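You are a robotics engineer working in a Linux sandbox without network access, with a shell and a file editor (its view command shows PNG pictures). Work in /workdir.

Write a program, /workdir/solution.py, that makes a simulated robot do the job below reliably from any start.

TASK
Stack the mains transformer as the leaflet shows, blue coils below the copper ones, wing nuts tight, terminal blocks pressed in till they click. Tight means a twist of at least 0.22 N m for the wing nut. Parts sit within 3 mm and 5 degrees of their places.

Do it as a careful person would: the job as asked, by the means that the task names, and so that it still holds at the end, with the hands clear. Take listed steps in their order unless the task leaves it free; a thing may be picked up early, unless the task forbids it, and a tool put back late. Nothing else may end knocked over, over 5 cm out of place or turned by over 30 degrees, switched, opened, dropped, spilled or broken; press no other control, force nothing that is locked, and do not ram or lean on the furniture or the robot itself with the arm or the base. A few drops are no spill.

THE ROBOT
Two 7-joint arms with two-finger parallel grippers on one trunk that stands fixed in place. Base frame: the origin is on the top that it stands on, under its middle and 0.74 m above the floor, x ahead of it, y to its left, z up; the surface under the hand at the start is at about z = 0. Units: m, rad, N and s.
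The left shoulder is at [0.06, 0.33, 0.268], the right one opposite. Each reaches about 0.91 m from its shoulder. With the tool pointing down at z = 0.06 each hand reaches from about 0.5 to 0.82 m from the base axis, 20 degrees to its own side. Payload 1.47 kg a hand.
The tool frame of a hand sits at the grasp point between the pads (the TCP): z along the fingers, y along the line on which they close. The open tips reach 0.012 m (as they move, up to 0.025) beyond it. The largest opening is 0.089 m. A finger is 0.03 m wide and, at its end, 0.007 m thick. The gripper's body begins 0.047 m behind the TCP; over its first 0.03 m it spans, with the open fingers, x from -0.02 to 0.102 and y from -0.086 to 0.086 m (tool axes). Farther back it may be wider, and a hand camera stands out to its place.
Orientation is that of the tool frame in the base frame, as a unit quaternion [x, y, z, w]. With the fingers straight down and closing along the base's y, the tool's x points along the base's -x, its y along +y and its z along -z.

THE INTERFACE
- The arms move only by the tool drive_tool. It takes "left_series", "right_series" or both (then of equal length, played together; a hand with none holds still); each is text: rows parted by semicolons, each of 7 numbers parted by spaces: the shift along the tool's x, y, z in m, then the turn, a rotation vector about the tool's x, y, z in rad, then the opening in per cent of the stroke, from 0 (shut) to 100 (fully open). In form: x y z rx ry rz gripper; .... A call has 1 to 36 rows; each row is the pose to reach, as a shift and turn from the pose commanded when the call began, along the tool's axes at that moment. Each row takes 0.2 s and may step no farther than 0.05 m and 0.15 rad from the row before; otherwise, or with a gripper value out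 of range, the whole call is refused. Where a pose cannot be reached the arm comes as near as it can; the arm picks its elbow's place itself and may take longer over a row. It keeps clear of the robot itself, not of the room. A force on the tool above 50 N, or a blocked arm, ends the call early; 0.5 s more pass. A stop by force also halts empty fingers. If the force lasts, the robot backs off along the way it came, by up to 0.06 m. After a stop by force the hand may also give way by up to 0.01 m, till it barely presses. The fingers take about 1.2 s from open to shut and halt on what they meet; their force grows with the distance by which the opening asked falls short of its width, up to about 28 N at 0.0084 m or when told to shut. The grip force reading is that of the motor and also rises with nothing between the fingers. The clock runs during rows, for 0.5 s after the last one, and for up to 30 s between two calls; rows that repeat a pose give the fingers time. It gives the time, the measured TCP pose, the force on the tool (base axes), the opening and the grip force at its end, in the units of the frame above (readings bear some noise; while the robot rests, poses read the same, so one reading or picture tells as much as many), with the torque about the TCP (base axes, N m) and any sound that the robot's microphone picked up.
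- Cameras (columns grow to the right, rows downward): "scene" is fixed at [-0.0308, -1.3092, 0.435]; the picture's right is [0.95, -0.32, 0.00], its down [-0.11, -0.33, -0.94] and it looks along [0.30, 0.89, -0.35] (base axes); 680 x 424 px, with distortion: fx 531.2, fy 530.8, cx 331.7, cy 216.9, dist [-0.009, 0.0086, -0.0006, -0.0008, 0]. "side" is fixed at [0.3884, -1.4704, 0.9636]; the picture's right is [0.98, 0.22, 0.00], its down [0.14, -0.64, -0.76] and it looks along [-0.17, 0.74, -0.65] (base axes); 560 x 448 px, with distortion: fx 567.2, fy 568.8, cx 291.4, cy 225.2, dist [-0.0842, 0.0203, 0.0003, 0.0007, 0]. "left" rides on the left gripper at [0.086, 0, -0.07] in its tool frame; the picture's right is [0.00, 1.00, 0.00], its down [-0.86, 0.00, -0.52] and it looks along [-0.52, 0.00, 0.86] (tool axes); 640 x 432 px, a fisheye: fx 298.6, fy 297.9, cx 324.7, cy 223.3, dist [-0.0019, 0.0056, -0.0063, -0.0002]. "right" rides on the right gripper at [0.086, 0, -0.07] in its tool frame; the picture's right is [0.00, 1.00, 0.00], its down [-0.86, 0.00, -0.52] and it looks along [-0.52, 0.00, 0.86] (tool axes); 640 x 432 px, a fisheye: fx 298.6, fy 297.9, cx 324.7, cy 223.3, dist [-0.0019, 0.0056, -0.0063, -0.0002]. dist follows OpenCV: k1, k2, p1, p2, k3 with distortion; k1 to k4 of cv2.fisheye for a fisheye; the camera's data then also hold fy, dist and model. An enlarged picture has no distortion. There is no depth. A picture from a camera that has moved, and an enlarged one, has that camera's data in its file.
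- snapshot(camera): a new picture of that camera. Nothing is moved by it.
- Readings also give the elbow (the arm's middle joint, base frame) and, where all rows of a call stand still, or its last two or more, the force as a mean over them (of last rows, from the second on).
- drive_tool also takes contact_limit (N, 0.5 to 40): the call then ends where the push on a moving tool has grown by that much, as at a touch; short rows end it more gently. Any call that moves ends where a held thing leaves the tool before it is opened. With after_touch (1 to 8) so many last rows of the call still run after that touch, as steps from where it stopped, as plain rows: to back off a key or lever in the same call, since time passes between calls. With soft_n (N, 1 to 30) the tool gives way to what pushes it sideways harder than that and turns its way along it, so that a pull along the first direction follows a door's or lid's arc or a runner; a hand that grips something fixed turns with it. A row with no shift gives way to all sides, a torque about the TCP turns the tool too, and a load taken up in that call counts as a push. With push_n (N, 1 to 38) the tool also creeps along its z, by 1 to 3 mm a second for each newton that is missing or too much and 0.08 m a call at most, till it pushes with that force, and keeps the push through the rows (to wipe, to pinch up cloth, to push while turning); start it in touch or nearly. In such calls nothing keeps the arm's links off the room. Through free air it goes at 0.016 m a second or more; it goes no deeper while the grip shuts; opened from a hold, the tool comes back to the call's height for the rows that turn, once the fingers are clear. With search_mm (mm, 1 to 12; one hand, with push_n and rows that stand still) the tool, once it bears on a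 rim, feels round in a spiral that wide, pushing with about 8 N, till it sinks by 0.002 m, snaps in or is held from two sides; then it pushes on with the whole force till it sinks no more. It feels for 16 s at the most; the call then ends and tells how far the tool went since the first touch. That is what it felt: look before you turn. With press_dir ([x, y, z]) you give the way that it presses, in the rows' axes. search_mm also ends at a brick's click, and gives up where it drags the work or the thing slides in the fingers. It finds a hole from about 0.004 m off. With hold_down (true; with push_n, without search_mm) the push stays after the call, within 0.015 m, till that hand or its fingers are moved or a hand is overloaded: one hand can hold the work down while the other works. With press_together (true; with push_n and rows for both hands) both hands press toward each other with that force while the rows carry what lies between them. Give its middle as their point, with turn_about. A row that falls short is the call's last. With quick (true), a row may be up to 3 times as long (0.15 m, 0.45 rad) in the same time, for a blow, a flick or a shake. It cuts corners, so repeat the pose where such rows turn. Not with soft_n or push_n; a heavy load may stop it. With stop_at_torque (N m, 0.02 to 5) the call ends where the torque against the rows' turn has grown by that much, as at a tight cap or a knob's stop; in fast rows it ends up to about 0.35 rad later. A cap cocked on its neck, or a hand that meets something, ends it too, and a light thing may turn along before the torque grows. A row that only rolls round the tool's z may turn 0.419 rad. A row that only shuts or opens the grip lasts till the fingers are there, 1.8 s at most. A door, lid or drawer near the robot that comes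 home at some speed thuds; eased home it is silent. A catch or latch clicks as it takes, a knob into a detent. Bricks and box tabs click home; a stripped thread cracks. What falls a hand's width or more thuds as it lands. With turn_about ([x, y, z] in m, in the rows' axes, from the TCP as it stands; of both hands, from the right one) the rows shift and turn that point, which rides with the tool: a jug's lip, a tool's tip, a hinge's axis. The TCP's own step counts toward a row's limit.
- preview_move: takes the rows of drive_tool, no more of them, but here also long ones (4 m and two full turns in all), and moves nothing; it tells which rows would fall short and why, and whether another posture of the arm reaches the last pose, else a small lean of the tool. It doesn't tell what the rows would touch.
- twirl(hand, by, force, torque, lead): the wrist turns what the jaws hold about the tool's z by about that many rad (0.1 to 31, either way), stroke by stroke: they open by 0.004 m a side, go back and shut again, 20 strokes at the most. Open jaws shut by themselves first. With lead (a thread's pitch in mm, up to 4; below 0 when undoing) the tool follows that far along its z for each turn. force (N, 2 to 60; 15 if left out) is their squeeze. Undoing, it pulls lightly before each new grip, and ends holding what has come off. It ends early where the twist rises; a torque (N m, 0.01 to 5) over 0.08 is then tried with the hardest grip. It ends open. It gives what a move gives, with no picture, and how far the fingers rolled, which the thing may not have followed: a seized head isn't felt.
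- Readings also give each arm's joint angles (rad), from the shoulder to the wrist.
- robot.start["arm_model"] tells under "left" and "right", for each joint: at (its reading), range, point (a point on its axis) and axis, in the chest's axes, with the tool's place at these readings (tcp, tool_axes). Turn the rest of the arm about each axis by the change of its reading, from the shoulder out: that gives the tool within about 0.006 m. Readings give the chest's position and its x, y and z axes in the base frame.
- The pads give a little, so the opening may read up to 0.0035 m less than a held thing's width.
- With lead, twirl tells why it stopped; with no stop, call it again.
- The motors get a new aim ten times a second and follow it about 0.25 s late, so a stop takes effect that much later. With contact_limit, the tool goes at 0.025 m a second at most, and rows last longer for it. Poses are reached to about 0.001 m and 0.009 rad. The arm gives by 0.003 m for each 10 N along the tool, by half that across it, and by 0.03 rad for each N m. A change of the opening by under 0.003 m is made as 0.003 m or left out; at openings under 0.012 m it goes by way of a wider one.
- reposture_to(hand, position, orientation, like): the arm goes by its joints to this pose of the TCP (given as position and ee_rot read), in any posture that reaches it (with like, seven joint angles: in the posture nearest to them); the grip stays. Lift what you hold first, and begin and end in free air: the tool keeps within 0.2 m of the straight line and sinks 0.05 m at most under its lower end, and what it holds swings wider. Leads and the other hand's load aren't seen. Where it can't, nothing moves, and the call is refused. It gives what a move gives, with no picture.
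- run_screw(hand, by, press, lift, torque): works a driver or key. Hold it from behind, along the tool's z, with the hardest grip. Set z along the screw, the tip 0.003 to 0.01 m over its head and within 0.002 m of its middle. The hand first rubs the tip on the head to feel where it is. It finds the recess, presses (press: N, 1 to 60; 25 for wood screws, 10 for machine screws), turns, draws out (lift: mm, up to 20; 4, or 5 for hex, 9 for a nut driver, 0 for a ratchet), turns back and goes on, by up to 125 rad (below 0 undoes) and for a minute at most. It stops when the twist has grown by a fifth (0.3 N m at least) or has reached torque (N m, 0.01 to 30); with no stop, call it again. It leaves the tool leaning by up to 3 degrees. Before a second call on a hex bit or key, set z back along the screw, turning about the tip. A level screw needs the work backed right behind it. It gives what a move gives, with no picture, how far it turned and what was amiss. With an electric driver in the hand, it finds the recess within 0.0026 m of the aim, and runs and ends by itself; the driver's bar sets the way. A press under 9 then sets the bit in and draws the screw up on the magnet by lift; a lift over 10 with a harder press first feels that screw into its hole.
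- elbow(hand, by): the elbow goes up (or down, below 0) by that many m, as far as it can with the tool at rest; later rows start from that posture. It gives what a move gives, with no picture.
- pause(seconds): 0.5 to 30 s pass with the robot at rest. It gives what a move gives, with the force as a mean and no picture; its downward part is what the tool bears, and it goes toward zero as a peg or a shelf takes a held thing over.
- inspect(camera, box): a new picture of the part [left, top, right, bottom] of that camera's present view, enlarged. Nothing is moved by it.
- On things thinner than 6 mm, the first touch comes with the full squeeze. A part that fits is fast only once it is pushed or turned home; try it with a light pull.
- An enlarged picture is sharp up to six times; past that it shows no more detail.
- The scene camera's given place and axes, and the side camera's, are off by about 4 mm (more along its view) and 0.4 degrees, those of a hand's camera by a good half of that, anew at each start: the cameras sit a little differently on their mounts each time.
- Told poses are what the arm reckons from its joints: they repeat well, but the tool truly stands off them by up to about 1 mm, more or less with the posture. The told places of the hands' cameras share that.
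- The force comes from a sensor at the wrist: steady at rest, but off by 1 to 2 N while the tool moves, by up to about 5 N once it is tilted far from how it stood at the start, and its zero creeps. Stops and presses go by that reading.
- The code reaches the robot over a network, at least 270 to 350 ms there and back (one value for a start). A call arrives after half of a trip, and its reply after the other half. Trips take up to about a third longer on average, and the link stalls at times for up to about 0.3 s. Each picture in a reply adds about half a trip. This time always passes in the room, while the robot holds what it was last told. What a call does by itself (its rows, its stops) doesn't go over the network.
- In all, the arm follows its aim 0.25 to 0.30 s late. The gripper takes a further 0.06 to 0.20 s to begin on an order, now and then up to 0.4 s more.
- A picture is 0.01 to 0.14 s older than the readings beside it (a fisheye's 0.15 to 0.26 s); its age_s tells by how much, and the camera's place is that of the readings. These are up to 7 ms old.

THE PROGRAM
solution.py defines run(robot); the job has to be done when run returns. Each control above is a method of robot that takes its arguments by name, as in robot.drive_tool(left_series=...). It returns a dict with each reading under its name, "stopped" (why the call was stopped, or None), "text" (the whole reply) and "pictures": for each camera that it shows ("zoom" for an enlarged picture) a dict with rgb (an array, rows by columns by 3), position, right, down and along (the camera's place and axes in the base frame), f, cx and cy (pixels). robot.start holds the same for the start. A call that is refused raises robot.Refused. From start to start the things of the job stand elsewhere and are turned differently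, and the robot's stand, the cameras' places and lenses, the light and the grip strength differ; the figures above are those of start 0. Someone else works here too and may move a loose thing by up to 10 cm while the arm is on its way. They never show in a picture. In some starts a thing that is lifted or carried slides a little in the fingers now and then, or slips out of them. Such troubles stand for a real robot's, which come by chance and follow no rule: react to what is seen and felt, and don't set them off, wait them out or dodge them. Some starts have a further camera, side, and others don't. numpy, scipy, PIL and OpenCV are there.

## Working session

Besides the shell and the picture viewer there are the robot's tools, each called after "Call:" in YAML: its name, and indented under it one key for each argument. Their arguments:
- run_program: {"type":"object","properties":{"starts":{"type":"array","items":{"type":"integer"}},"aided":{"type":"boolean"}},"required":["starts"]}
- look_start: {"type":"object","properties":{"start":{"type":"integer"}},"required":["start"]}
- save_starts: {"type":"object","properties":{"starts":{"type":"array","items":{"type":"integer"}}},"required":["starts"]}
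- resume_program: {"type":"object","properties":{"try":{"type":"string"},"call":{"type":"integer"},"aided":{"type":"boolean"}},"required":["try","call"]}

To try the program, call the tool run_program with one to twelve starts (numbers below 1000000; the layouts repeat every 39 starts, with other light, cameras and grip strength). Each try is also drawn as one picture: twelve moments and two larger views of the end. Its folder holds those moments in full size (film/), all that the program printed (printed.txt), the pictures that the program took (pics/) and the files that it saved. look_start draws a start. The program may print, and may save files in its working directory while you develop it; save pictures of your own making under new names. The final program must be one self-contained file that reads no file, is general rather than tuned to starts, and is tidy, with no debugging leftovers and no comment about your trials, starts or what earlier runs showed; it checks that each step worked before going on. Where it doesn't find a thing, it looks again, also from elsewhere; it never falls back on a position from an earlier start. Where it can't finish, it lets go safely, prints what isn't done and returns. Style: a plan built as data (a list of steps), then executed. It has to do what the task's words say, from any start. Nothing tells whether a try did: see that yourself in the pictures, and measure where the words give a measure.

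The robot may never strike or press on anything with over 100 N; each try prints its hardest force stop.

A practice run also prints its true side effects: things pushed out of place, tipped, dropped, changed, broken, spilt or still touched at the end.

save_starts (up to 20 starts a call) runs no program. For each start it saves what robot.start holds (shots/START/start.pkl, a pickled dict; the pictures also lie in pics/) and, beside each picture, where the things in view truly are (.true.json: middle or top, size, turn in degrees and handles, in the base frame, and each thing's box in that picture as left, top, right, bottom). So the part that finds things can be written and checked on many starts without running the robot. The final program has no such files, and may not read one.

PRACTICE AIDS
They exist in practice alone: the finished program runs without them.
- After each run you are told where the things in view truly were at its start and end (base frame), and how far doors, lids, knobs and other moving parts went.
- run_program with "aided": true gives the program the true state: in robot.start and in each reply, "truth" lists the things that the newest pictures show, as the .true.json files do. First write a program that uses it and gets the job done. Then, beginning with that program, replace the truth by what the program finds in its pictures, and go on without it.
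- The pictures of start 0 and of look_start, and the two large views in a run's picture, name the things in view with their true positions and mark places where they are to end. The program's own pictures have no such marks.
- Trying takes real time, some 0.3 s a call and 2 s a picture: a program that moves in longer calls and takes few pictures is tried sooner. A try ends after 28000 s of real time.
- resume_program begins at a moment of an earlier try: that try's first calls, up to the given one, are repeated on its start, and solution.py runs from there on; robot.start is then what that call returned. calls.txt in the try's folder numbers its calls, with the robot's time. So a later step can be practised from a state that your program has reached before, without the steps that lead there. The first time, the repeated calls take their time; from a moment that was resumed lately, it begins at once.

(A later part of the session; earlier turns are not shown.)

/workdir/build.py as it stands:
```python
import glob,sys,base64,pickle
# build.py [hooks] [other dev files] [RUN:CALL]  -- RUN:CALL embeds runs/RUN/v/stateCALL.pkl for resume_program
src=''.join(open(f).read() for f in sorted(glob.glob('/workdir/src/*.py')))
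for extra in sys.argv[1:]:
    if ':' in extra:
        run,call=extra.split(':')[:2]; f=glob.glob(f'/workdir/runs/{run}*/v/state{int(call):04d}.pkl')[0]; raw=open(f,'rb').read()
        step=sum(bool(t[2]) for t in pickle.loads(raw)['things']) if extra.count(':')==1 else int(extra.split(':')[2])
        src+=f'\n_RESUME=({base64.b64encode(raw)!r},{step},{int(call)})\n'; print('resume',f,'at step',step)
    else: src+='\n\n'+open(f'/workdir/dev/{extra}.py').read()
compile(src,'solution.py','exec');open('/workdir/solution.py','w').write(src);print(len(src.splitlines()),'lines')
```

```bash
cd /workdir && cat src/g_worker.py
```

```text
# ---------------------------------------------------------------- working with the hands

SEEN_SUPPORT, GOOD_SUPPORT = 0.6, 0.8
SIDE_STEP, HOVER = 45 * MM, 12 * MM
NEAR_BY, FROM_AFAR = 0.21, 0.32      # heights of the tool for looking round a point
ON_STUD = np.array([0.5 * MM, 0.5 * MM, 3 * MM, 0.01, 0.01, 0.1])
PITCH, WINGS_BELOW_TCP, WING_ROOM = 1.25 * MM, 28.2 * MM, 48 * MM
STROKE_END, FAST_ROLL, TIGHT = 1.3, 0.4, 0.36
NUT_DOWN, STROKES_A_NUT = (BAR_TOP + 3 + 10.5) * MM, 36
AS_GRIPPED = np.array([1 * MM, 0.4 * MM, 0.15 * MM, 0.008, 0.008, 0.008])
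SLID = np.array([2 * MM, 0.4 * MM, 2 * MM, 0.012, 0.08, 0.012])
CLICK_PUSH, LEGS_A_PART = 26, 14
SHALLOW_GRIP = 0.6      # for a grip that costs more, the finger tips feel for the floor
STANDING = np.array([1.5 * MM, 1.5 * MM, 0.7 * MM, 0.003, 0.003, 0.02])
FEELERS = MM * np.array([(0, 0), (1, 0), (-1, 0), (0, 1), (0, -1), (1.2, 1.2), (-1.2, 1.2), (-1.2, -1.2), (1.2, -1.2)])
# Hand, place of the TCP and heading for pictures of the bench; the second round looks from elsewhere.
SURVEYS = [[("left", 0.33, 0.17, 0), ("left", 0.36, 0.4, 0), ("right", 0.33, -0.8, 0), ("right", 0.33, -0.55, 0),
            ("right", 0.36, -0.3, 0), ("right", 0.33, -0.05, 0)],
           [("right", x, y, heading) for x, heading in ((0.22, -QUARTER), (0.45, QUARTER))
            for y in (-0.75, -0.52, -0.15, 0.02)]
           + [("left", x, y, heading) for x, heading in ((0.22, -QUARTER), (0.45, QUARTER)) for y in (0.15, 0.5)]]


class Worker:
    def __init__(self, robot):
        self.robot, self.bench = robot, Bench()
        self.hands = {name: Hand(robot, name) for name in ("right", "left")}
        self.planner = Planner(self.bench, list(self.hands.values()))
        self.parked = set()

    # ---- getting about

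    def travel(self, hand, pose, onward=()):
        for other in self.hands.values():
            if other is not hand:
                self.park(other)
        self.swing(hand, pose, onward)

    def swing(self, hand, pose, onward=()):
        """Goes to the pose, in a posture from which the poses onward can be reached too."""
        self.parked.discard(hand)
        if np.linalg.norm(to_twist(inverse(hand.pose) @ pose) * (1, 1, 1, 0.1, 0.1, 0.1)) < 12 * MM:
            return hand.follow([pose])
        for straighten in (False, True):
            if straighten:
                self.straighten(hand)
            path = self.planner.path(hand, pose, onward)
            if path:
                with contextlib.suppress(OutOfReach):
                    return hand.follow(path)
        raise OutOfReach(f"the {hand.name} arm finds no way there")

    def straighten(self, hand):
        """Rises, and puts the arm back in its plain posture."""
        radius, bearing = polar(hand.pose @ shift(z=-WRIST), hand.arm.base)[:2]
        plain = from_polar((np.clip(radius, 0.32, 0.42), bearing, 0.4, 0, 0), hand.arm.base)
        for height in (0.24, 0.36):
            with contextlib.suppress(OutOfReach):
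                hand.follow([shift(*(plain - hand.aim)[:2, 3] * (height > 0.3) / 2, max(height - hand.aim[2, 3], 0))
                             @ hand.aim])
        if hand.pose[2, 3] > 0.25:
            with contextlib.suppress(self.robot.Refused):
                hand.read(self.robot.reposture_to(
                    hand=hand.name, position=plain[:3, 3].tolist(), like=hand.arm.solve(plain[None])[0][0].tolist(),
                    orientation=Rotation.from_matrix(plain[:3, :3]).as_quat().tolist()))

    def park(self, hand):
        if hand not in self.parked:
            self.swing(hand, from_polar((0.34, math.copysign(1.2, hand.arm.base[1]), 0.36, 0, 0), hand.arm.base))
            self.parked.add(hand)

    # ---- looking

    def survey(self, stations):
        pictures = []
        for name, x, y, heading in stations:
            if self.bench.area[1] - 0.15 < y < self.bench.area[3] + 0.15:
                with contextlib.suppress(Trouble):
                    self.travel(self.hands[name], tool_pose((x, y, 0.38), heading, 0.26))
                    pictures.append(self.hands[name].snapshot())
        return pictures

    def find_kinds(self, kinds, pictures):
        """Finds the core and the things of the kinds, adding rounds of pictures until none is missing."""
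        bench = self.bench
        bench.things = bench.of_kind("robot")
        for count, stations in enumerate(SURVEYS, 1):
            if len(pictures) < count:
                pictures.append(self.survey(stations))
            views = sum(pictures[:count], [])
            if (bench.of_kind("core") or bench.find_core(views)) and bench.find_kit(kinds, views):
                break
        if not bench.of_kind("core"):
            raise GiveUp("the core is not to be seen")

    def find_everything(self):
        """Finds the large things, fits the cameras' mounts on them, and then finds all things anew."""
        pictures = []
        self.find_kinds(LANDMARKS, pictures)
        for hand in self.hands.values():
            self.calibrate(hand)
        self.find_kinds(KIT, pictures)

    def look_round(self, hand, point, height, size):
        """Enlarged pictures of a point from several sides, with the tool about so high above the bench."""
        radius, bearing = polar(shift(*point), hand.arm.base)[:2]
        middle = from_polar((np.clip(radius, 0.22, 0.62 - 0.4 * height), bearing, height, 0, 0), hand.arm.base)[:3, 3]
        poses = np.array([tool_pose(middle + lift * UP, bearing - twist, lean) @ shift(0.3 * (height - NEAR_BY))
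                          for twist, lean, lift in ((-2.0, 0, 0), (-0.7, 0.45, 0), (0.6, 0, 0.1), (1.9, -0.15, 0))])
        pictures = []
        for pose in poses[np.isfinite(hand.arm.solve(poses)[1])]:
            with contextlib.suppress(Trouble):
                self.travel(hand, pose)
                pictures.append(hand.zoom(point, size))
        return pictures

    def calibrate(self, hand):
        """Fits the camera's mount to views of one thing from several sides."""
        def remoteness(thing):
            return abs(polar(thing.pose, hand.arm.base)[0] - 0.42)

        things = [thing for thing in self.bench.besides(*self.bench.fitted)
                  if thing.kind in ("core", *LANDMARKS) and remoteness(thing) < 0.17]
        for thing in sorted(things, key=lambda thing: remoteness(thing) - 2 * thing.shape.radius)[:2]:
            if hand.calibrated:
                break
            others = self.bench.besides(thing)
            pictures = self.look_round(hand, thing.pose[:3, 3] + 0.03 * UP, NEAR_BY, 2.2 * thing.shape.radius + 0.02)
            if len(pictures) > 2:
                pose = fit_mount(thing, pictures, others)
                hand.calibrated = min(support(thing.shape, pose, [each], others) for each in pictures) > SEEN_SUPPORT
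                thing.pose, hand.mount_error = (pose, hand.mount_error) if hand.calibrated else (thing.pose, np.eye(4))

    def measure(self, thing, pictures, play, axes=np.eye(3), spans=None):
        """Fits the thing anew, and tells whether the pictures bear it out."""
        shape, others = thing.shape, self.bench.besides(thing)
        starts = [thing.pose, sweep(shape, thing.pose, pictures, others, spans, 1.2 * MM, axes)]
        poses = [refine(shape, start, pictures, others, play, axes, reach=1.5 * MM) for start in starts]
        scores = [support(shape, pose, pictures, others) for pose in poses]
        best = int(scores[1] > scores[0] + 0.02)
        thing.score = scores[best]
        if thing.score > SEEN_SUPPORT:
            thing.pose = poses[best]
        return thing.score > SEEN_SUPPORT

    def look_at(self, hand, thing):
        """Measures a thing that lies free from close by, and tells whether it is there."""
        picture = hand.zoom(thing.pose[:3, 3], 2 * thing.shape.radius + 0.03)
        spans = (7 * MM, 7 * MM, 0, 0, 0, 0.12 if len(thing.shape.alike) < 24 or abs(thing.pose[2, Z]) < 0.9 else 0)
        fits = []
        for thing.pose in similar_poses(thing.shape, thing.pose):
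            self.measure(thing, [picture], ON_TOP, spans=spans)
            fits.append((thing.score - 0.1 * bool(fits), thing.pose))
        thing.score, thing.pose = max(fits, key=lambda fit: fit[0])
        return thing.score > SEEN_SUPPORT

    def clues(self, kind, near):
        """Poses that a missing thing may have: round the pose it last had first, then all over the bench."""
        if near is not None:
            middle = np.array([*near[:2, 3], 0.08])
            pictures = self.look_round(self.planner.hand_for(shift(*middle)), middle - 0.05 * UP, FROM_AFAR, 0.38)
            if len(pictures) > 1:
                yield from itertools.islice(search(kind, pictures, middle, (0.15, 0.15, 0.08), self.bench.things), 4)
        ways = [(lying, floor) for lying in SHAPES[kind].rests if len(lying.face) for floor in {0.0, KIT[kind][1] * MM}]
        for stations in SURVEYS:
            yield from (thing.pose for thing in self.bench.find(kind, 2, self.survey(stations), self.bench.area, ways))

    def seek(self, kind, near=None):
        """Finds one more thing of the kind, and makes sure of it from close by."""
        for guess in self.clues(kind, near):
            hand, middle = self.planner.hand_for(guess), guess[:3, 3]
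            self.calibrate(hand)
            pictures = self.look_round(hand, middle, max(NEAR_BY, middle[Z] + 0.12), 2 * SHAPES[kind].radius + 0.07)
            if len(pictures) > 1 and (thing := self.bench.locate(kind, guess, pictures)).score > SEEN_SUPPORT:
                self.bench.things.append(thing)
                return thing
        raise GiveUp(f"a {kind} is nowhere to be seen")

    def measure_load(self, hand):
        """Fits the load in the fingers. One picture tells its distance poorly, so that is left
        as it was gripped unless the load has plainly slid."""
        thing, others = hand.load, self.bench.besides(hand.load)
        thing.pose = gripped = hand.pose @ hand.gripped
        pictures = [hand.zoom(gripped[:3, 3], 2 * thing.shape.radius + 0.02)]
        sight = unit(gripped[:3, 3] - pictures[0].camera[:3, 3])
        across = unit(np.cross(hand.pose[:3, Y], sight))
        axes = np.stack([across, np.cross(sight, across), sight], 1)
        held = refine(thing.shape, gripped, pictures, others, AS_GRIPPED, axes, reach=1.5 * MM)
        score = support(thing.shape, held, pictures, others)
        for span in (2.4 * MM, 12 * MM):
            if self.measure(thing, pictures, SLID, hand.pose[:3, :3], (span, 0, span, 0, 30 * span, 0)) and (
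                    max(score, thing.score) > GOOD_SUPPORT):
                break
        slide = np.linalg.norm([*(thing.pose - gripped)[:3, 3] @ axes * (1, 0, 0.4),
                                angle_between(thing.pose, gripped) * thing.shape.radius * 0.7])
        if max(score, thing.score) < SEEN_SUPPORT:
            raise Trouble(f"the {thing.kind} is not seen in the fingers")
        if slide > 1.3 * MM and thing.score > score:
            hand.gripped = inverse(hand.pose) @ thing.pose
        else:
            thing.pose = held
        hand.in_hand = inverse(hand.pose) @ thing.pose

    def measure_holder(self, holder, pictures):
        """Fits what a part goes onto. It stands level, but each arm sees it a little differently."""
        fitted, before = self.bench.fitted, holder.pose
        level = fitted[holder].pose[2, 3] if holder in fitted else 0.0
        holder.pose = shift(*before[:2, 3], level) @ turn(Z, math.atan2(before[1, 0], before[0, 0]))
        if not any(self.measure(holder, pictures, STANDING, spans=(span, span, 0, 0, 0, 6 * span))
                   for span in (3.6 * MM, 15 * MM)):
            raise Trouble(f"the {holder.kind} is not seen where it was")
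        for thing, seat in fitted.items():
            if seat.holder is holder:
                thing.pose = holder.pose @ inverse(before) @ thing.pose

    # ---- taking and putting

    def take(self, leg):
        thing, hand, width, planned, way = leg.thing, leg.hand, leg.grip.width, leg.start, way_up(leg.start)
        hand.asked = width + 2 * FINGER_ROOM
        self.travel(hand, raised(planned, LOOK_HEIGHT, way), [raised(planned, LOOK_HEIGHT / 2, way), planned])
        if not self.look_at(hand, thing):
            raise Lost(f"the {thing.kind} is not where it was")
        grasp = leg.start
        if gap_between(grasp, planned) > 7 * MM or angle_between(grasp, planned) > 0.12:
            raise Replan(f"the {thing.kind} lies a little differently")
        hand.follow([raised(grasp, 45 * MM, way)])
        short = hand.lower(raised(grasp, 4 * MM, way), 3, 3 * MM, way) + 4 * MM
        if short < 6 * MM:
            sunk_tips = moved_balls(raised(grasp, -3 * MM, way), tip_balls(width))
            on_floor = clearance(sunk_tips, self.bench.obstacles(hand, thing)) < -1.5 * MM
            feel = 4 * MM * (leg.grip.cost > SHALLOW_GRIP and on_floor)
            short = hand.lower(raised(grasp, -feel, way), 2, 1 * MM - feel / 8, way) - feel
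        if short > 2.5 * MM:
            hand.follow([raised(grasp, LOOK_HEIGHT, way)])
            raise Trouble(f"the fingers met something beside the {thing.kind}")
        hand.set_fingers(0)
        if abs(hand.opening - width + 1 * MM) > 2.5 * MM:
            hand.set_fingers(width + 2 * FINGER_ROOM)
            hand.follow([raised(grasp, LOOK_HEIGHT, way)])
            raise Trouble(f"the fingers did not close on the {thing.kind}")
        hand.load, hand.held_width, hand.in_hand = thing, width, inverse(hand.pose) @ thing.pose
        hand.in_hand = make_pose(inverse(leg.grip.tool)[:3, :3], hand.in_hand[:3, 3])
        hand.in_hand[1, 3] = inverse(leg.grip.tool)[1, 3]
        hand.gripped = hand.in_hand
        hand.rise(40 * MM)

    @staticmethod
    def viewpoint(leg, side):
        """A tool pose above the seat, to one side and drawn back, that is within reach."""
        seat = leg.seat
        height = max(seat.rise + LOOK_HEIGHT / 2, STUD_TOP * MM + 0.03 - seat.place[2, 3])
        tool = raised(leg.end, max(height * (seat.holder.kind != "board"), 0.045))
        ahead, across = unit(np.cross(tool[:3, Y], -UP)), tool[:3, Y]
        back = 0.03 + 0.11 * max(math.sin(lean_of(tool)), 0) ** 2
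        poses = np.array([shift(*(side * share * SIDE_STEP * across - (back - less) * ahead)) @ tool
                          for less in (0, 0.03, -0.03, 0.06, back) for share in (1, 0.5)] + [tool])
        return poses[np.isfinite(leg.hand.arm.solve(poses)[1]).argmax()]

    @staticmethod
    def seat_picture(leg):
        return leg.hand.zoom(leg.seat.place[:3, 3] + leg.seat.rise / 2 * UP, max(0.16, 2.4 * leg.thing.shape.radius))

    def view_holder(self, leg):
        """Measures what the part goes onto from both sides, in the posture in which it will be put there."""
        leg.views = []
        for side in (1, -1) if leg.seat.holder else ():
            self.travel(leg.hand, self.viewpoint(leg, side))
            leg.views.append(self.seat_picture(leg))
        if leg.views:
            self.measure_holder(leg.seat.holder, leg.views)

    def align(self, leg):
        """Brings the load just above its seat, and measures both once more."""
        hand, seat, holder = leg.hand, leg.seat, leg.seat.holder
        for _ in range(3):
            tool = seat.place @ inverse(hand.in_hand)
            self.travel(hand, raised(tool, seat.rise + HOVER), [raised(tool, seat.rise / 2), tool])
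            expected = inverse(seat.place) @ hand.load.pose
            self.measure_load(hand)
            if holder:
                picture, others = self.seat_picture(leg), self.bench.besides(holder)
                if len(picture.visible_edges(holder.shape, holder.pose, others)) > 40 and (
                        support(holder.shape, holder.pose, [picture], others) < 0.2):
                    raise Trouble(f"the {holder.kind} has moved")
                self.measure_holder(holder, [*leg.views, picture])
            change = to_twist(inverse(expected) @ inverse(seat.place) @ hand.load.pose)
            if np.linalg.norm(change * (1, 1, 1, 0.03, 0.03, 0.03)) < 1.2 * MM:
                return

    def enter(self, hand, seat):
        """Starts the load over or into its holder, feeling round where it bears on the rim."""
        started = max(seat.rise - 6 * MM, hand.load.shape.dip)
        for x, y in FEELERS:
            tool = shift(x, y) @ seat.place @ inverse(hand.in_hand)
            if x or y:
                hand.follow([raised(tool, seat.rise + 2 * MM)])
            if hand.sink(raised(tool, started), 6, 1 * MM) < 1.7 * MM:
                return tool
        hand.rise(LOOK_HEIGHT / 2)
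        raise Trouble(f"the {hand.load.kind} does not fit onto the {seat.holder.kind}")

    def put(self, leg):
        """Lowers the load into its seat. Where the finger tips touch first, it is let go from there."""
        hand, seat, thing = leg.hand, leg.seat, leg.thing
        self.align(leg)
        tool = self.enter(hand, seat) if seat.rise > 6 * MM else seat.place @ inverse(hand.in_hand)
        if seat.rise > 12 * MM:
            hand.sink(raised(tool, 5 * MM), 7, 4 * MM)
        short = hand.sink(raised(tool, -1.5 * MM), 3, 1 * MM) - 1.5 * MM
        tips = moved_balls(tool, tip_balls(hand.opening))
        overhang = max(floor_of(thing.shape, seat.place) - (tips[:, 2] - tips[:, 3]).min(), 0)
        if short > 3 * MM + (0 if thing.shape.spins and leg.last else overhang) + 6 * MM * (not seat.holder):
            raise Trouble(f"the {thing.kind} stops short of its seat")
        self.let_go(leg)
        if not (leg.last and thing.shape.spins):
            if not self.look_at(hand, thing) or leg.last and not seat.holds(thing):
                raise Lost(f"the {thing.kind} is not seen where it was put")

    @staticmethod
    def let_go(leg):
        hand = leg.hand
        hand.load, leg.thing.pose = None, leg.seat.place
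        hand.set_fingers(leg.grip.width + 2 * LET_GO_ROOM)
        hand.rise(leg.seat.rise + LOOK_HEIGHT / 2)
        hand.set_fingers(leg.grip.width + 4 * FINGER_ROOM)

    def screw(self, leg):
        """Sets the nut on the end of its stud, and runs it down."""
        self.put(leg)
        self.tighten(leg.thing, leg.seat)

    def tighten(self, nut, seat, snug=False):
        """Turns a nut by its wings, half a turn at a time, until it is down and bears the twist."""
        hand = self.planner.hand_for(seat.place)
        self.calibrate(hand)
        bearing = polar(seat.place, hand.arm.base)[1]
        hand.asked = WING_ROOM
        self.travel(hand, raised(self.over_wings(nut, nut.pose[:3, 3], bearing), LOOK_HEIGHT / 2))
        self.measure_nut(hand, nut, seat)
        axis, tight = nut.pose[:3, 3], False
        for stroke in range(STROKES_A_NUT):
            starting = nut.pose[2, 3] > seat.place[2, 3] - 1.2 * PITCH
            grasp = self.over_wings(nut, axis, bearing)
            hand.follow([shift(*grasp[:3, 3] - hand.aim[:3, 3]) @ hand.aim])
            hand.roll(axis, wrapped(heading_of(hand.aim) - bearing) - wrapped(heading_of(grasp) - bearing), FAST_ROLL)
            hand.set_fingers(0)
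            angle, sunk = wrapped(heading_of(grasp) - bearing) + STROKE_END, 0.0
            if starting:
                snug = hand.roll(axis, angle, FAST_ROLL, push_n=4 + min(stroke // 3, 5), stop_at_torque=0.15)
            elif not snug:
                sunk = PITCH * angle / (2 * math.pi)
                snug = hand.roll(axis, angle, FAST_ROLL, sunk, stop_at_torque=0.12)
            if snug and nut.pose[2, 3] > NUT_DOWN + 2.5 * MM:
                hand.roll(axis, wrapped(heading_of(hand.aim) - bearing) - STROKE_END, FAST_ROLL / 2)
            elif snug:
                tight = self.twist(hand, axis)
            nut.pose = shift(*axis[:2], nut.pose[2, 3] - sunk * (not snug)) @ turn(Z, heading_of(hand.pose))
            force = hand.force
            hand.set_fingers(WING_ROOM)
            axis = axis + 0.1 * MM * (force - hand.force)
            if starting or snug or stroke % 3 == 0:
                self.measure_nut(hand, nut, seat)
            if tight:
                break
            snug = False
        hand.rise(LOOK_HEIGHT / 2)
        if not tight:
            raise GiveUp("the nut does not come tight")

    @staticmethod
    def twist(hand, axis):
        """Turns on in small steps, and tells whether the twist has come up to TIGHT."""
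        for _ in range(12):
            hand.roll(axis, 0.08, 0.04)
            if hand.torque[Z] > TIGHT:
                return True
        return False

    @staticmethod
    def over_wings(nut, axis, bearing):
        """The tool pose for pinching the wings' faces that leaves the wrist most room to turn on."""
        ahead = (math.atan2(nut.pose[1, 0], nut.pose[0, 0]) - bearing + STROKE_END - 0.5) % math.pi + 0.5
        return tool_pose((*axis[:2], nut.pose[2, 3] + WINGS_BELOW_TCP), bearing - STROKE_END + ahead)

    def measure_nut(self, hand, nut, seat):
        """Fits the nut on its stud; as its wings may lie in any direction, that is searched if need be."""
        picture = hand.zoom(nut.pose[:3, 3], 0.06)
        if not any(self.measure(nut, [picture], ON_STUD, spans=spans) for spans in (
                (0, 0, 3.6 * MM, 0, 0, 0.3), (2.4 * MM, 2.4 * MM, 6 * MM, 0, 0, QUARTER))) or (
                gap_between(nut.pose, seat.place) > 4 * MM):
            hand.rise(LOOK_HEIGHT / 2)
            raise Lost("the nut is not on its stud")

    def plug(self, leg):
        """Feels the terminal's pegs into their holes and presses until it clicks."""
        hand, seat, thing = leg.hand, leg.seat, leg.thing
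        self.align(leg)
        hand.heard = ""
        hand.lower(seat.place @ inverse(hand.in_hand), 2, 0.5 * MM)
        hand.drive([hand.aim] * 3, push_n=CLICK_PUSH, search_mm=4)
        if not hand.clicked:
            self.measure_load(hand)
            if np.linalg.norm((thing.pose - seat.place)[:3, 3]) > 3.5 * MM:
                raise Trouble("the terminal's pegs did not find their holes")
        self.let_go(leg)
        if not hand.clicked:
            above = tool_pose(seat.place[:3, 3], heading_of(hand.pose)) @ shift(z=-tip_reach(0) - 9 * MM)
            hand.asked = 0
            hand.follow([raised(above, 25 * MM), raised(above, 10 * MM)])
            hand.lower(above, 3, 1 * MM)
            hand.drive([hand.aim] * 8, push_n=CLICK_PUSH + 6)
            hand.rise(LOOK_HEIGHT / 2)
        if not hand.clicked:
            raise Trouble("the terminal did not click")

    # ---- a step from start to end

    def deliver(self, leg, finish):
        """Brings the load into the leg's seat, or else sets it down for a new grip; tells whether it is fitted."""
        hand = leg.hand
        for attempt in range(5):
            try:
                if attempt:
                    self.view_holder(leg)
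                (finish if leg.last else Worker.put)(self, leg)
                return leg.last
            except Trouble as trouble:
                if isinstance(trouble, (Lost, GiveUp)) or not hand.load:
                    raise
                print(f"{trouble}; trying again")
                if gap_between(hand.load.pose, leg.seat.place) < 0.02:
                    hand.rise(max((leg.seat.place - hand.load.pose)[2, 3] + leg.seat.rise + LOOK_HEIGHT / 2, 2 * MM))
                if attempt or isinstance(trouble, (Blocked, OutOfReach)):
                    self.planner.failed += [(hand, leg.end)] * 2
                    leg = self.planner.way_out(leg)
        raise GiveUp(f"the {hand.load.kind} cannot be set down")

    def fit(self, kind, seat, finish):
        """Brings a part of the kind to the seat, with stops on the way where needed."""
        bench = self.bench
        thing = min(bench.loose(kind) or [self.seek(kind)], key=lambda each: gap_between(each.pose, seat.place))
        for _ in range(LEGS_A_PART):
            if finish is Worker.put and seat.holds(thing):
                break
            leg = self.planner.first_leg(thing, seat)
            target = leg.end
            try:
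                self.calibrate(leg.hand)
                self.view_holder(leg)
                target = leg.start
                self.take(leg)
                if self.deliver(leg, finish):
                    break
            except Lost as trouble:
                print(f"{trouble}; looking for it")
                bench.things.remove(thing)
                leg.hand.load = None
                thing = self.seek(kind, thing.pose)
            except Trouble as trouble:
                if leg.hand.load or isinstance(trouble, GiveUp):
                    raise
                if not isinstance(trouble, Replan):
                    self.planner.failed.append((leg.hand, target))
                print(f"{trouble}; trying again")
        else:
            raise GiveUp(f"the {kind} did not get to its place")
        bench.fitted[thing] = seat

    def retighten(self):
        """Tries the nuts again, since tightening one may ease the other."""
        for nut, seat in self.bench.fitted.items():
            if nut.kind == "nut":
                self.tighten(nut, seat, snug=True)

    def withdraw(self):
        """Sets down what is still held, and takes the hands out of the way."""
        for hand in self.hands.values():
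            with contextlib.suppress(Trouble, self.robot.Refused):
                if hand.load:
                    hand.lower(raised(hand.aim, -hand.load.pose[2, 3]), 3, 4 * MM)
                    hand.load = None
                    hand.set_fingers(hand.held_width + 2 * FINGER_ROOM)
                    hand.rise(LOOK_HEIGHT)
            with contextlib.suppress(Trouble, self.robot.Refused):
                self.park(hand)
```

```bash
cd /workdir && cat dev/hooks.py dev/few.py dev/drops.py dev/lg.sh dev/ld.sh; cat dev/sub.py; nproc; free -g
```

```text
# ---- dev hooks
import time as _time, pickle as _pickle, traceback as _tb, os as _os
_LOG=open('log.txt','w'); _T0=_time.time(); _ST={'calls':0,'clock':0,'n':0,'truth':None}
np.set_printoptions(suppress=True,precision=2,linewidth=200)
_os.makedirs('v',exist_ok=True)
def log(*a):
    _LOG.write('[%d %.0f %.0fs] '%(_ST['calls'],_ST['clock'],_time.time()-_T0)+' '.join(str(x) for x in a)+'\n');_LOG.flush()
def _d(T):
    return '(%.1f %.1f %.1f y%.1f t%.1f)'%(*(T[:3,3]*1e3),math.degrees(math.atan2(T[1,0],T[0,0])),math.degrees(math.acos(min(1,np.abs(T[2,:3]).max()))))
def _tool(T):
    return '(%.1f %.1f %.1f h%.0f l%.0f)'%(*(T[:3,3]*1e3),math.degrees(math.atan2(T[0,1],-T[1,1])),math.degrees(lean_of(T)))
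class _Robot:
    def __init__(s,r): s._r=r; s.start=r.start; s.Refused=r.Refused
    def __getattr__(s,n):
        f=getattr(s._r,n)
        def g(**k):
            _ST['calls']+=1
            try: r=f(**k)
            except s._r.Refused as e:
                log('REFUSED',n,e);raise
            _ST['clock']=r.get('clock',_ST['clock'])
            if 'truth' in r and r['truth']: _ST['truth']=r['truth']
            if n=='preview_move':
                if 'fall short' in r['text']: log('  preview:',r['text'][:40]+' ... '+r['text'][-170:].replace('\n',' '))
            elif n not in('inspect','snapshot'):
                h=k.get('hand') or ('left' if 'left_series' in k else 'right')
                T=make_pose(Rotation.from_quat(r[h+'_ee_rot']).as_matrix(),r[h+'_position'])
                opt={a:b for a,b in k.items() if 'series' not in a and a not in('like','orientation','position')}
                rows=k[h+'_series'].count(';')+1 if h+'_series' in k else ''
                ex={a:b for a,b in r.items() if a not in s.start and 'joints allow' not in a and a!='truth' and 'mean force' not in a and not a.startswith('stopped')}
                log('   .',n[:5],h[0],rows,opt or '',_tool(T),'op %.1f'%(r[h+'_opening']*1e3),'g%.0f'%r[h+'_gripper_force'],'F',r[h+'_ft_force'],'Tz',r[h+'_wrist_torque'][2],'Q'+','.join('%.1f'%q for q in r[h+'_joint angles'])+' e%.0f'%(r[h+'_elbow'][2]*100),(r['stopped'] or '').replace('the force on the tool changed by as much as was asked; the commanded pose now lies on the row','contact').replace(' hand)',')')[:110],ex or '')
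            return r
        return g
def _wrap(cls,name,before=None,after=None):
    f=getattr(cls,name,None)
    if f is None: return
    def g(*a,**k):
        c=before(*a,**k) if before else None
        try: r=f(*a,**k)
        except Trouble as e:
            if not hasattr(e,'seen'): e.seen=1; log('TROUBLE in',name,':',e)
            raise
        if after: after(r,c,*a,**k)
        return r
    setattr(cls,name,g)
def _draw(pic,thing,pose,others):
    im=(255*(pic.image/255)**.8).astype(np.uint8).copy()
    e=pic.visible_edges(thing.shape,pose,others)
    for u in pic.project(to_world(pose,e[:,:3])): cv2.circle(im,(int(u[0]*16),int(u[1]*16)),20,(255,0,255),-1,cv2.LINE_AA,4)
    return im
def _keep(pic):
    ok,jpg=cv2.imencode('.jpg',pic.data['rgb'],[1,95])
    return dict({k:v for k,v in pic.data.items() if k!='rgb'},jpg=jpg,tool=pic.tool,opening=pic.opening,mount=pic.hand.mount_error,in_hand=pic.hand.in_hand)
def _measured(r,c,w,thing,pictures,*a,**k):
    _ST['n']+=1;n=_ST['n'];others=w.bench.besides(thing)
    D=thing.pose[:3,3]-c[:3,3]
    log('  measure#%d'%n,thing.kind,r,'s%.2f'%thing.score,_d(thing.pose),'moved',D*1e3,'%.1fdeg'%math.degrees(angle_between(c,thing.pose)))
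    _pickle.dump(dict(kind=thing.kind,before=c,after=thing.pose,args=a,kw=k,pics=[_keep(p) for p in pictures],others=[(t.kind,t.pose) for t in others],load=[i for i,t in enumerate(others) if t is pictures[0].hand.load]),open('v/%03d.pkl'%n,'wb'))
_wrap(Worker,'measure',lambda w,t,*a,**k:t.pose,_measured)
_wrap(Worker,'measure_load',lambda w,h:h.gripped,lambda r,c,w,h:log('  LOAD',h.load.kind,'held' if h.gripped is c else 'SLID',(h.in_hand-c)[:3,3]*1e3,np.degrees(to_twist(h.in_hand@inverse(c))[3:])))
_wrap(Planner,'first_leg',lambda *a:_time.time(),lambda r,c,p,t,s:log('LEG',t.kind,_d(t.pose),r.hand.name,'w%.0f'%(r.grip.width*1e3),_tool(t.pose@r.grip.tool),'->',_tool(r.seat.place@r.grip.tool),'last' if r.last else 'stop','%.1fs'%(_time.time()-c)))
_wrap(Worker,'calibrate',lambda w,h:h.calibrated,lambda r,c,w,h:c or log('CALIBRATED',h.name,h.calibrated,to_twist(h.mount_error)*1e3))
_wrap(Bench,'find',None,lambda r,c,b,kind,*a,**k:log('FIND',kind,['%s %.2f'%(_d(t.pose),t.score) for t in r]))
for _n in('take','put','travel','swing','align','fit','straighten','seek','plug','screw','deliver','measure_holder','withdraw','tighten','measure_nut'):
    _wrap(Worker,_n,lambda *a,_n=_n,**k:log(' >',_n) if _n in('put','straighten','seek','plug','screw','withdraw','tighten') else None)
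def _near_truth(thing):
    ts=[t for t in (_ST['truth'] or []) if isinstance(t,dict) and 'centre' in t]
    t=min(ts,key=lambda t:np.linalg.norm(np.array(t['centre'])-thing.pose[:3,3]),default=None)
    return t and (t['name'],t['centre'])
def _located(r,c,b,kind,guess,pictures):
    _ST['n']+=1;n=_ST['n']
    log('LOCATE#%d'%n,kind,'guess',_d(guess),'->',_d(r.pose),'slant %.0f s%.2f'%(math.degrees(slant_of(r.shape,r.pose)),r.score),len(pictures),'views %.0fs'%(_time.time()-c),_near_truth(r))
    _pickle.dump(dict(kind=kind,before=guess,after=r.pose,pics=[_keep(p) for p in pictures],others=[(t.kind,t.pose) for t in b.things]),open('v/%03d.pkl'%n,'wb'))
_wrap(Bench,'locate',lambda *a:_time.time(),_located)
_search=search
def search(kind,pictures,middle,spans,others):
    if spans[0]>.1:
        _ST['n']+=1;n=_ST['n'];log('SEARCH#%d'%n,kind,middle*1e3,len(pictures),'views')
        _pickle.dump(dict(kind=kind,before=shift(*middle),after=shift(*middle),pics=[_keep(p) for p in pictures],others=[(t.kind,t.pose) for t in others]),open('v/%03d.pkl'%n,'wb'))
    return _search(kind,pictures,middle,spans,others)
_W={}
_wrap(Worker,'__init__',None,lambda r,c,w,*a:_W.update(w=w))
def _save_state(*a,**k):
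    w=_W['w'];b=w.bench
    _pickle.dump(dict(things=[(t.kind,t.pose,(b.fitted[t].pose,b.fitted[t].holder.kind) if t in b.fitted else False,{k:v for k,v in vars(t).items() if k not in('kind','pose')}) for t in b.things],area=b.area,room=b.room.pose,mount={n:(h.mount_error,h.calibrated) for n,h in w.hands.items()},parked=[h.name for h in w.parked],start={k:v for k,v in w.robot.start.items() if k in('arm_model','chest axes','chest position')},hands={n:(h.aim,h.asked) for n,h in w.hands.items()}),open('v/state%04d.pkl'%_ST['calls'],'wb'))
_wrap(Planner,'first_leg',_save_state)
def _restore(w,blob):
    import base64
    st=_pickle.loads(base64.b64decode(blob));b=w.bench;b.things=[]
    for k,p,f,x in st['things']:
        t=Thing(k,p);vars(t).update(x);b.things.append(t)
        if f:b.fitted[t]=f
    for t,f in b.fitted.items(): b.fitted[t]=Seat(shift(z=t.level),b.things[1]) if f is True else Seat(f[0],b.of_kind(f[1])[0])
    b.area=st['area'];b.room.pose=st['room']
    for n,(m,c) in st['mount'].items(): w.hands[n].mount_error,w.hands[n].calibrated=m,c
    w.parked={w.hands[n] for n in st['parked']}
    for n,(a,o) in st.get('hands',{}).items(): w.hands[n].aim,w.hands[n].asked=a,o
_run=run
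_RESUME=None
def run(robot):
    robot=_Robot(robot)
    if _RESUME:
        import base64
        blob,step,call=_RESUME; st=_pickle.loads(base64.b64decode(blob)); _ST['calls']=call
        print('resumed with',sorted(k for k in robot.start if 'left' not in k and 'right' not in k),list(robot.start['pictures']))
        robot.start=dict(robot.start); 
        for k,v in st.get('start',{}).items(): robot.start.setdefault(k,v)
        robot.start['pictures']=dict(robot.start.get('pictures') or {})
        for n in('left','right'):
            if n not in robot.start['pictures']: robot.start['pictures'][n]=robot.snapshot(camera=n)['pictures'][n]
        PLAN[:]=[('restore',lambda w:_restore(w,blob))]+PLAN[1+step+(step>16):]
    try: _run(robot)
    except Exception:
        log(_tb.format_exc());print(_tb.format_exc()[-300:])
    _save_state();log('END')
LEGS_A_PART=6
# ---- dev: opens the fingers at a random moment of a carry, to practise the recovery
_D=dict(rows=None,rng=None,done=set(),p=_DROP_P if '_DROP_P' in globals() else 0.5)
def _arm_drop(r,c,w,leg):
    if _D['rng'] is None: _D['rng']=np.random.default_rng(int(abs(w.robot.start['pictures']['scene']['position'][0])*1e6) if 'scene' in w.robot.start['pictures'] else 1)
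    _D['rows']=None
    if id(leg.thing) not in _D['done'] and leg.thing.kind not in _D['done'] and _D['rng'].random()<_D['p']:
        _D['rows']=_D['rng'].uniform(0.15,1.0)
    _D['done'].add(id(leg.thing))
_wrap(Worker,'take',None,_arm_drop)
_drive=Hand.drive
def _dropping(self,rows,trust=.35,**o):
    if self.load and _D['rows'] is not None and not o and len(rows)>4:
        k=min(int(_D['rows']*len(rows)),len(rows)-1);_D['rows']=None;_D['done'].add(self.load.kind)
        rows=(rows+rows[-1:]*3)[:min(k+3,36)];ser=self.series(rows);key=list(ser)[0];R=[r.split() for r in ser[key].split(';')]
        for r in R[k:]: r[6]='%.2f'%min(100,100*(self.held_width+.012)/STROKE)
        self.asked=self.held_width+.012
        self.read(self.robot.drive_tool(**{key:';'.join(' '.join(r) for r in R)}));log('DROPPED',self.load.kind,'at',_tool(rows[k]))
        raise Lost('dropped')
    return _drive(self,rows,trust,**o)
Hand.drive=_dropping
#!/bin/bash
# lg.sh RUN [startS]: log without drive lines and failed alternatives
grep -h -v -E '\] +\. |nut False s0.[0-5]' /workdir/runs/$(printf %03d $1)_${2:-*}/log.txt | cut -c1-150
#!/bin/bash
# ld.sh RUN FROM TO [startS]: all log lines of calls FROM..TO, shortened
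awk -v a=$2 -v b=$3 '{c=substr($1,2)+0} c>=a && c<=b' /workdir/runs/$(printf %03d $1)_${4:-*}/log.txt | grep -v 'nut False s0.[0-5]' | sed -E 's/^\[([0-9]+) [0-9]+ [0-9]+s\] +/\1 /; s/ Q[-0-9.,]+ e[0-9]+/'"${Q:+&}"'/; s/stopped in row/stop/; s/: contact.*//; s/contact_limit/cl/; s/drive //' | cut -c1-${W:-150}
def sub(f,a,b,n=1):
    f=f if '/' in f else __import__('glob').glob(f'/workdir/src/{f}*.py')[0]
    s=open(f).read(); assert a in s,(f,a); open(f,'w').write(s.replace(a,b,n))
def cut(f,a,z,b):
    "replace from the start of a up to (not including) z"
    f=f if '/' in f else __import__('glob').glob(f'/workdir/src/{f}*.py')[0]
    s=open(f).read(); i=s.index(a); j=s.index(z,i+1) if z else len(s); open(f,'w').write(s[:i]+b+s[j:])
2
               total        used        free      shared  buff/cache   available
Mem:               3           0           3           0           0           3
Swap:              0           0           0
```

```bash
cd /workdir && python3 build.py hooks few
```

```text
2181 lines
```

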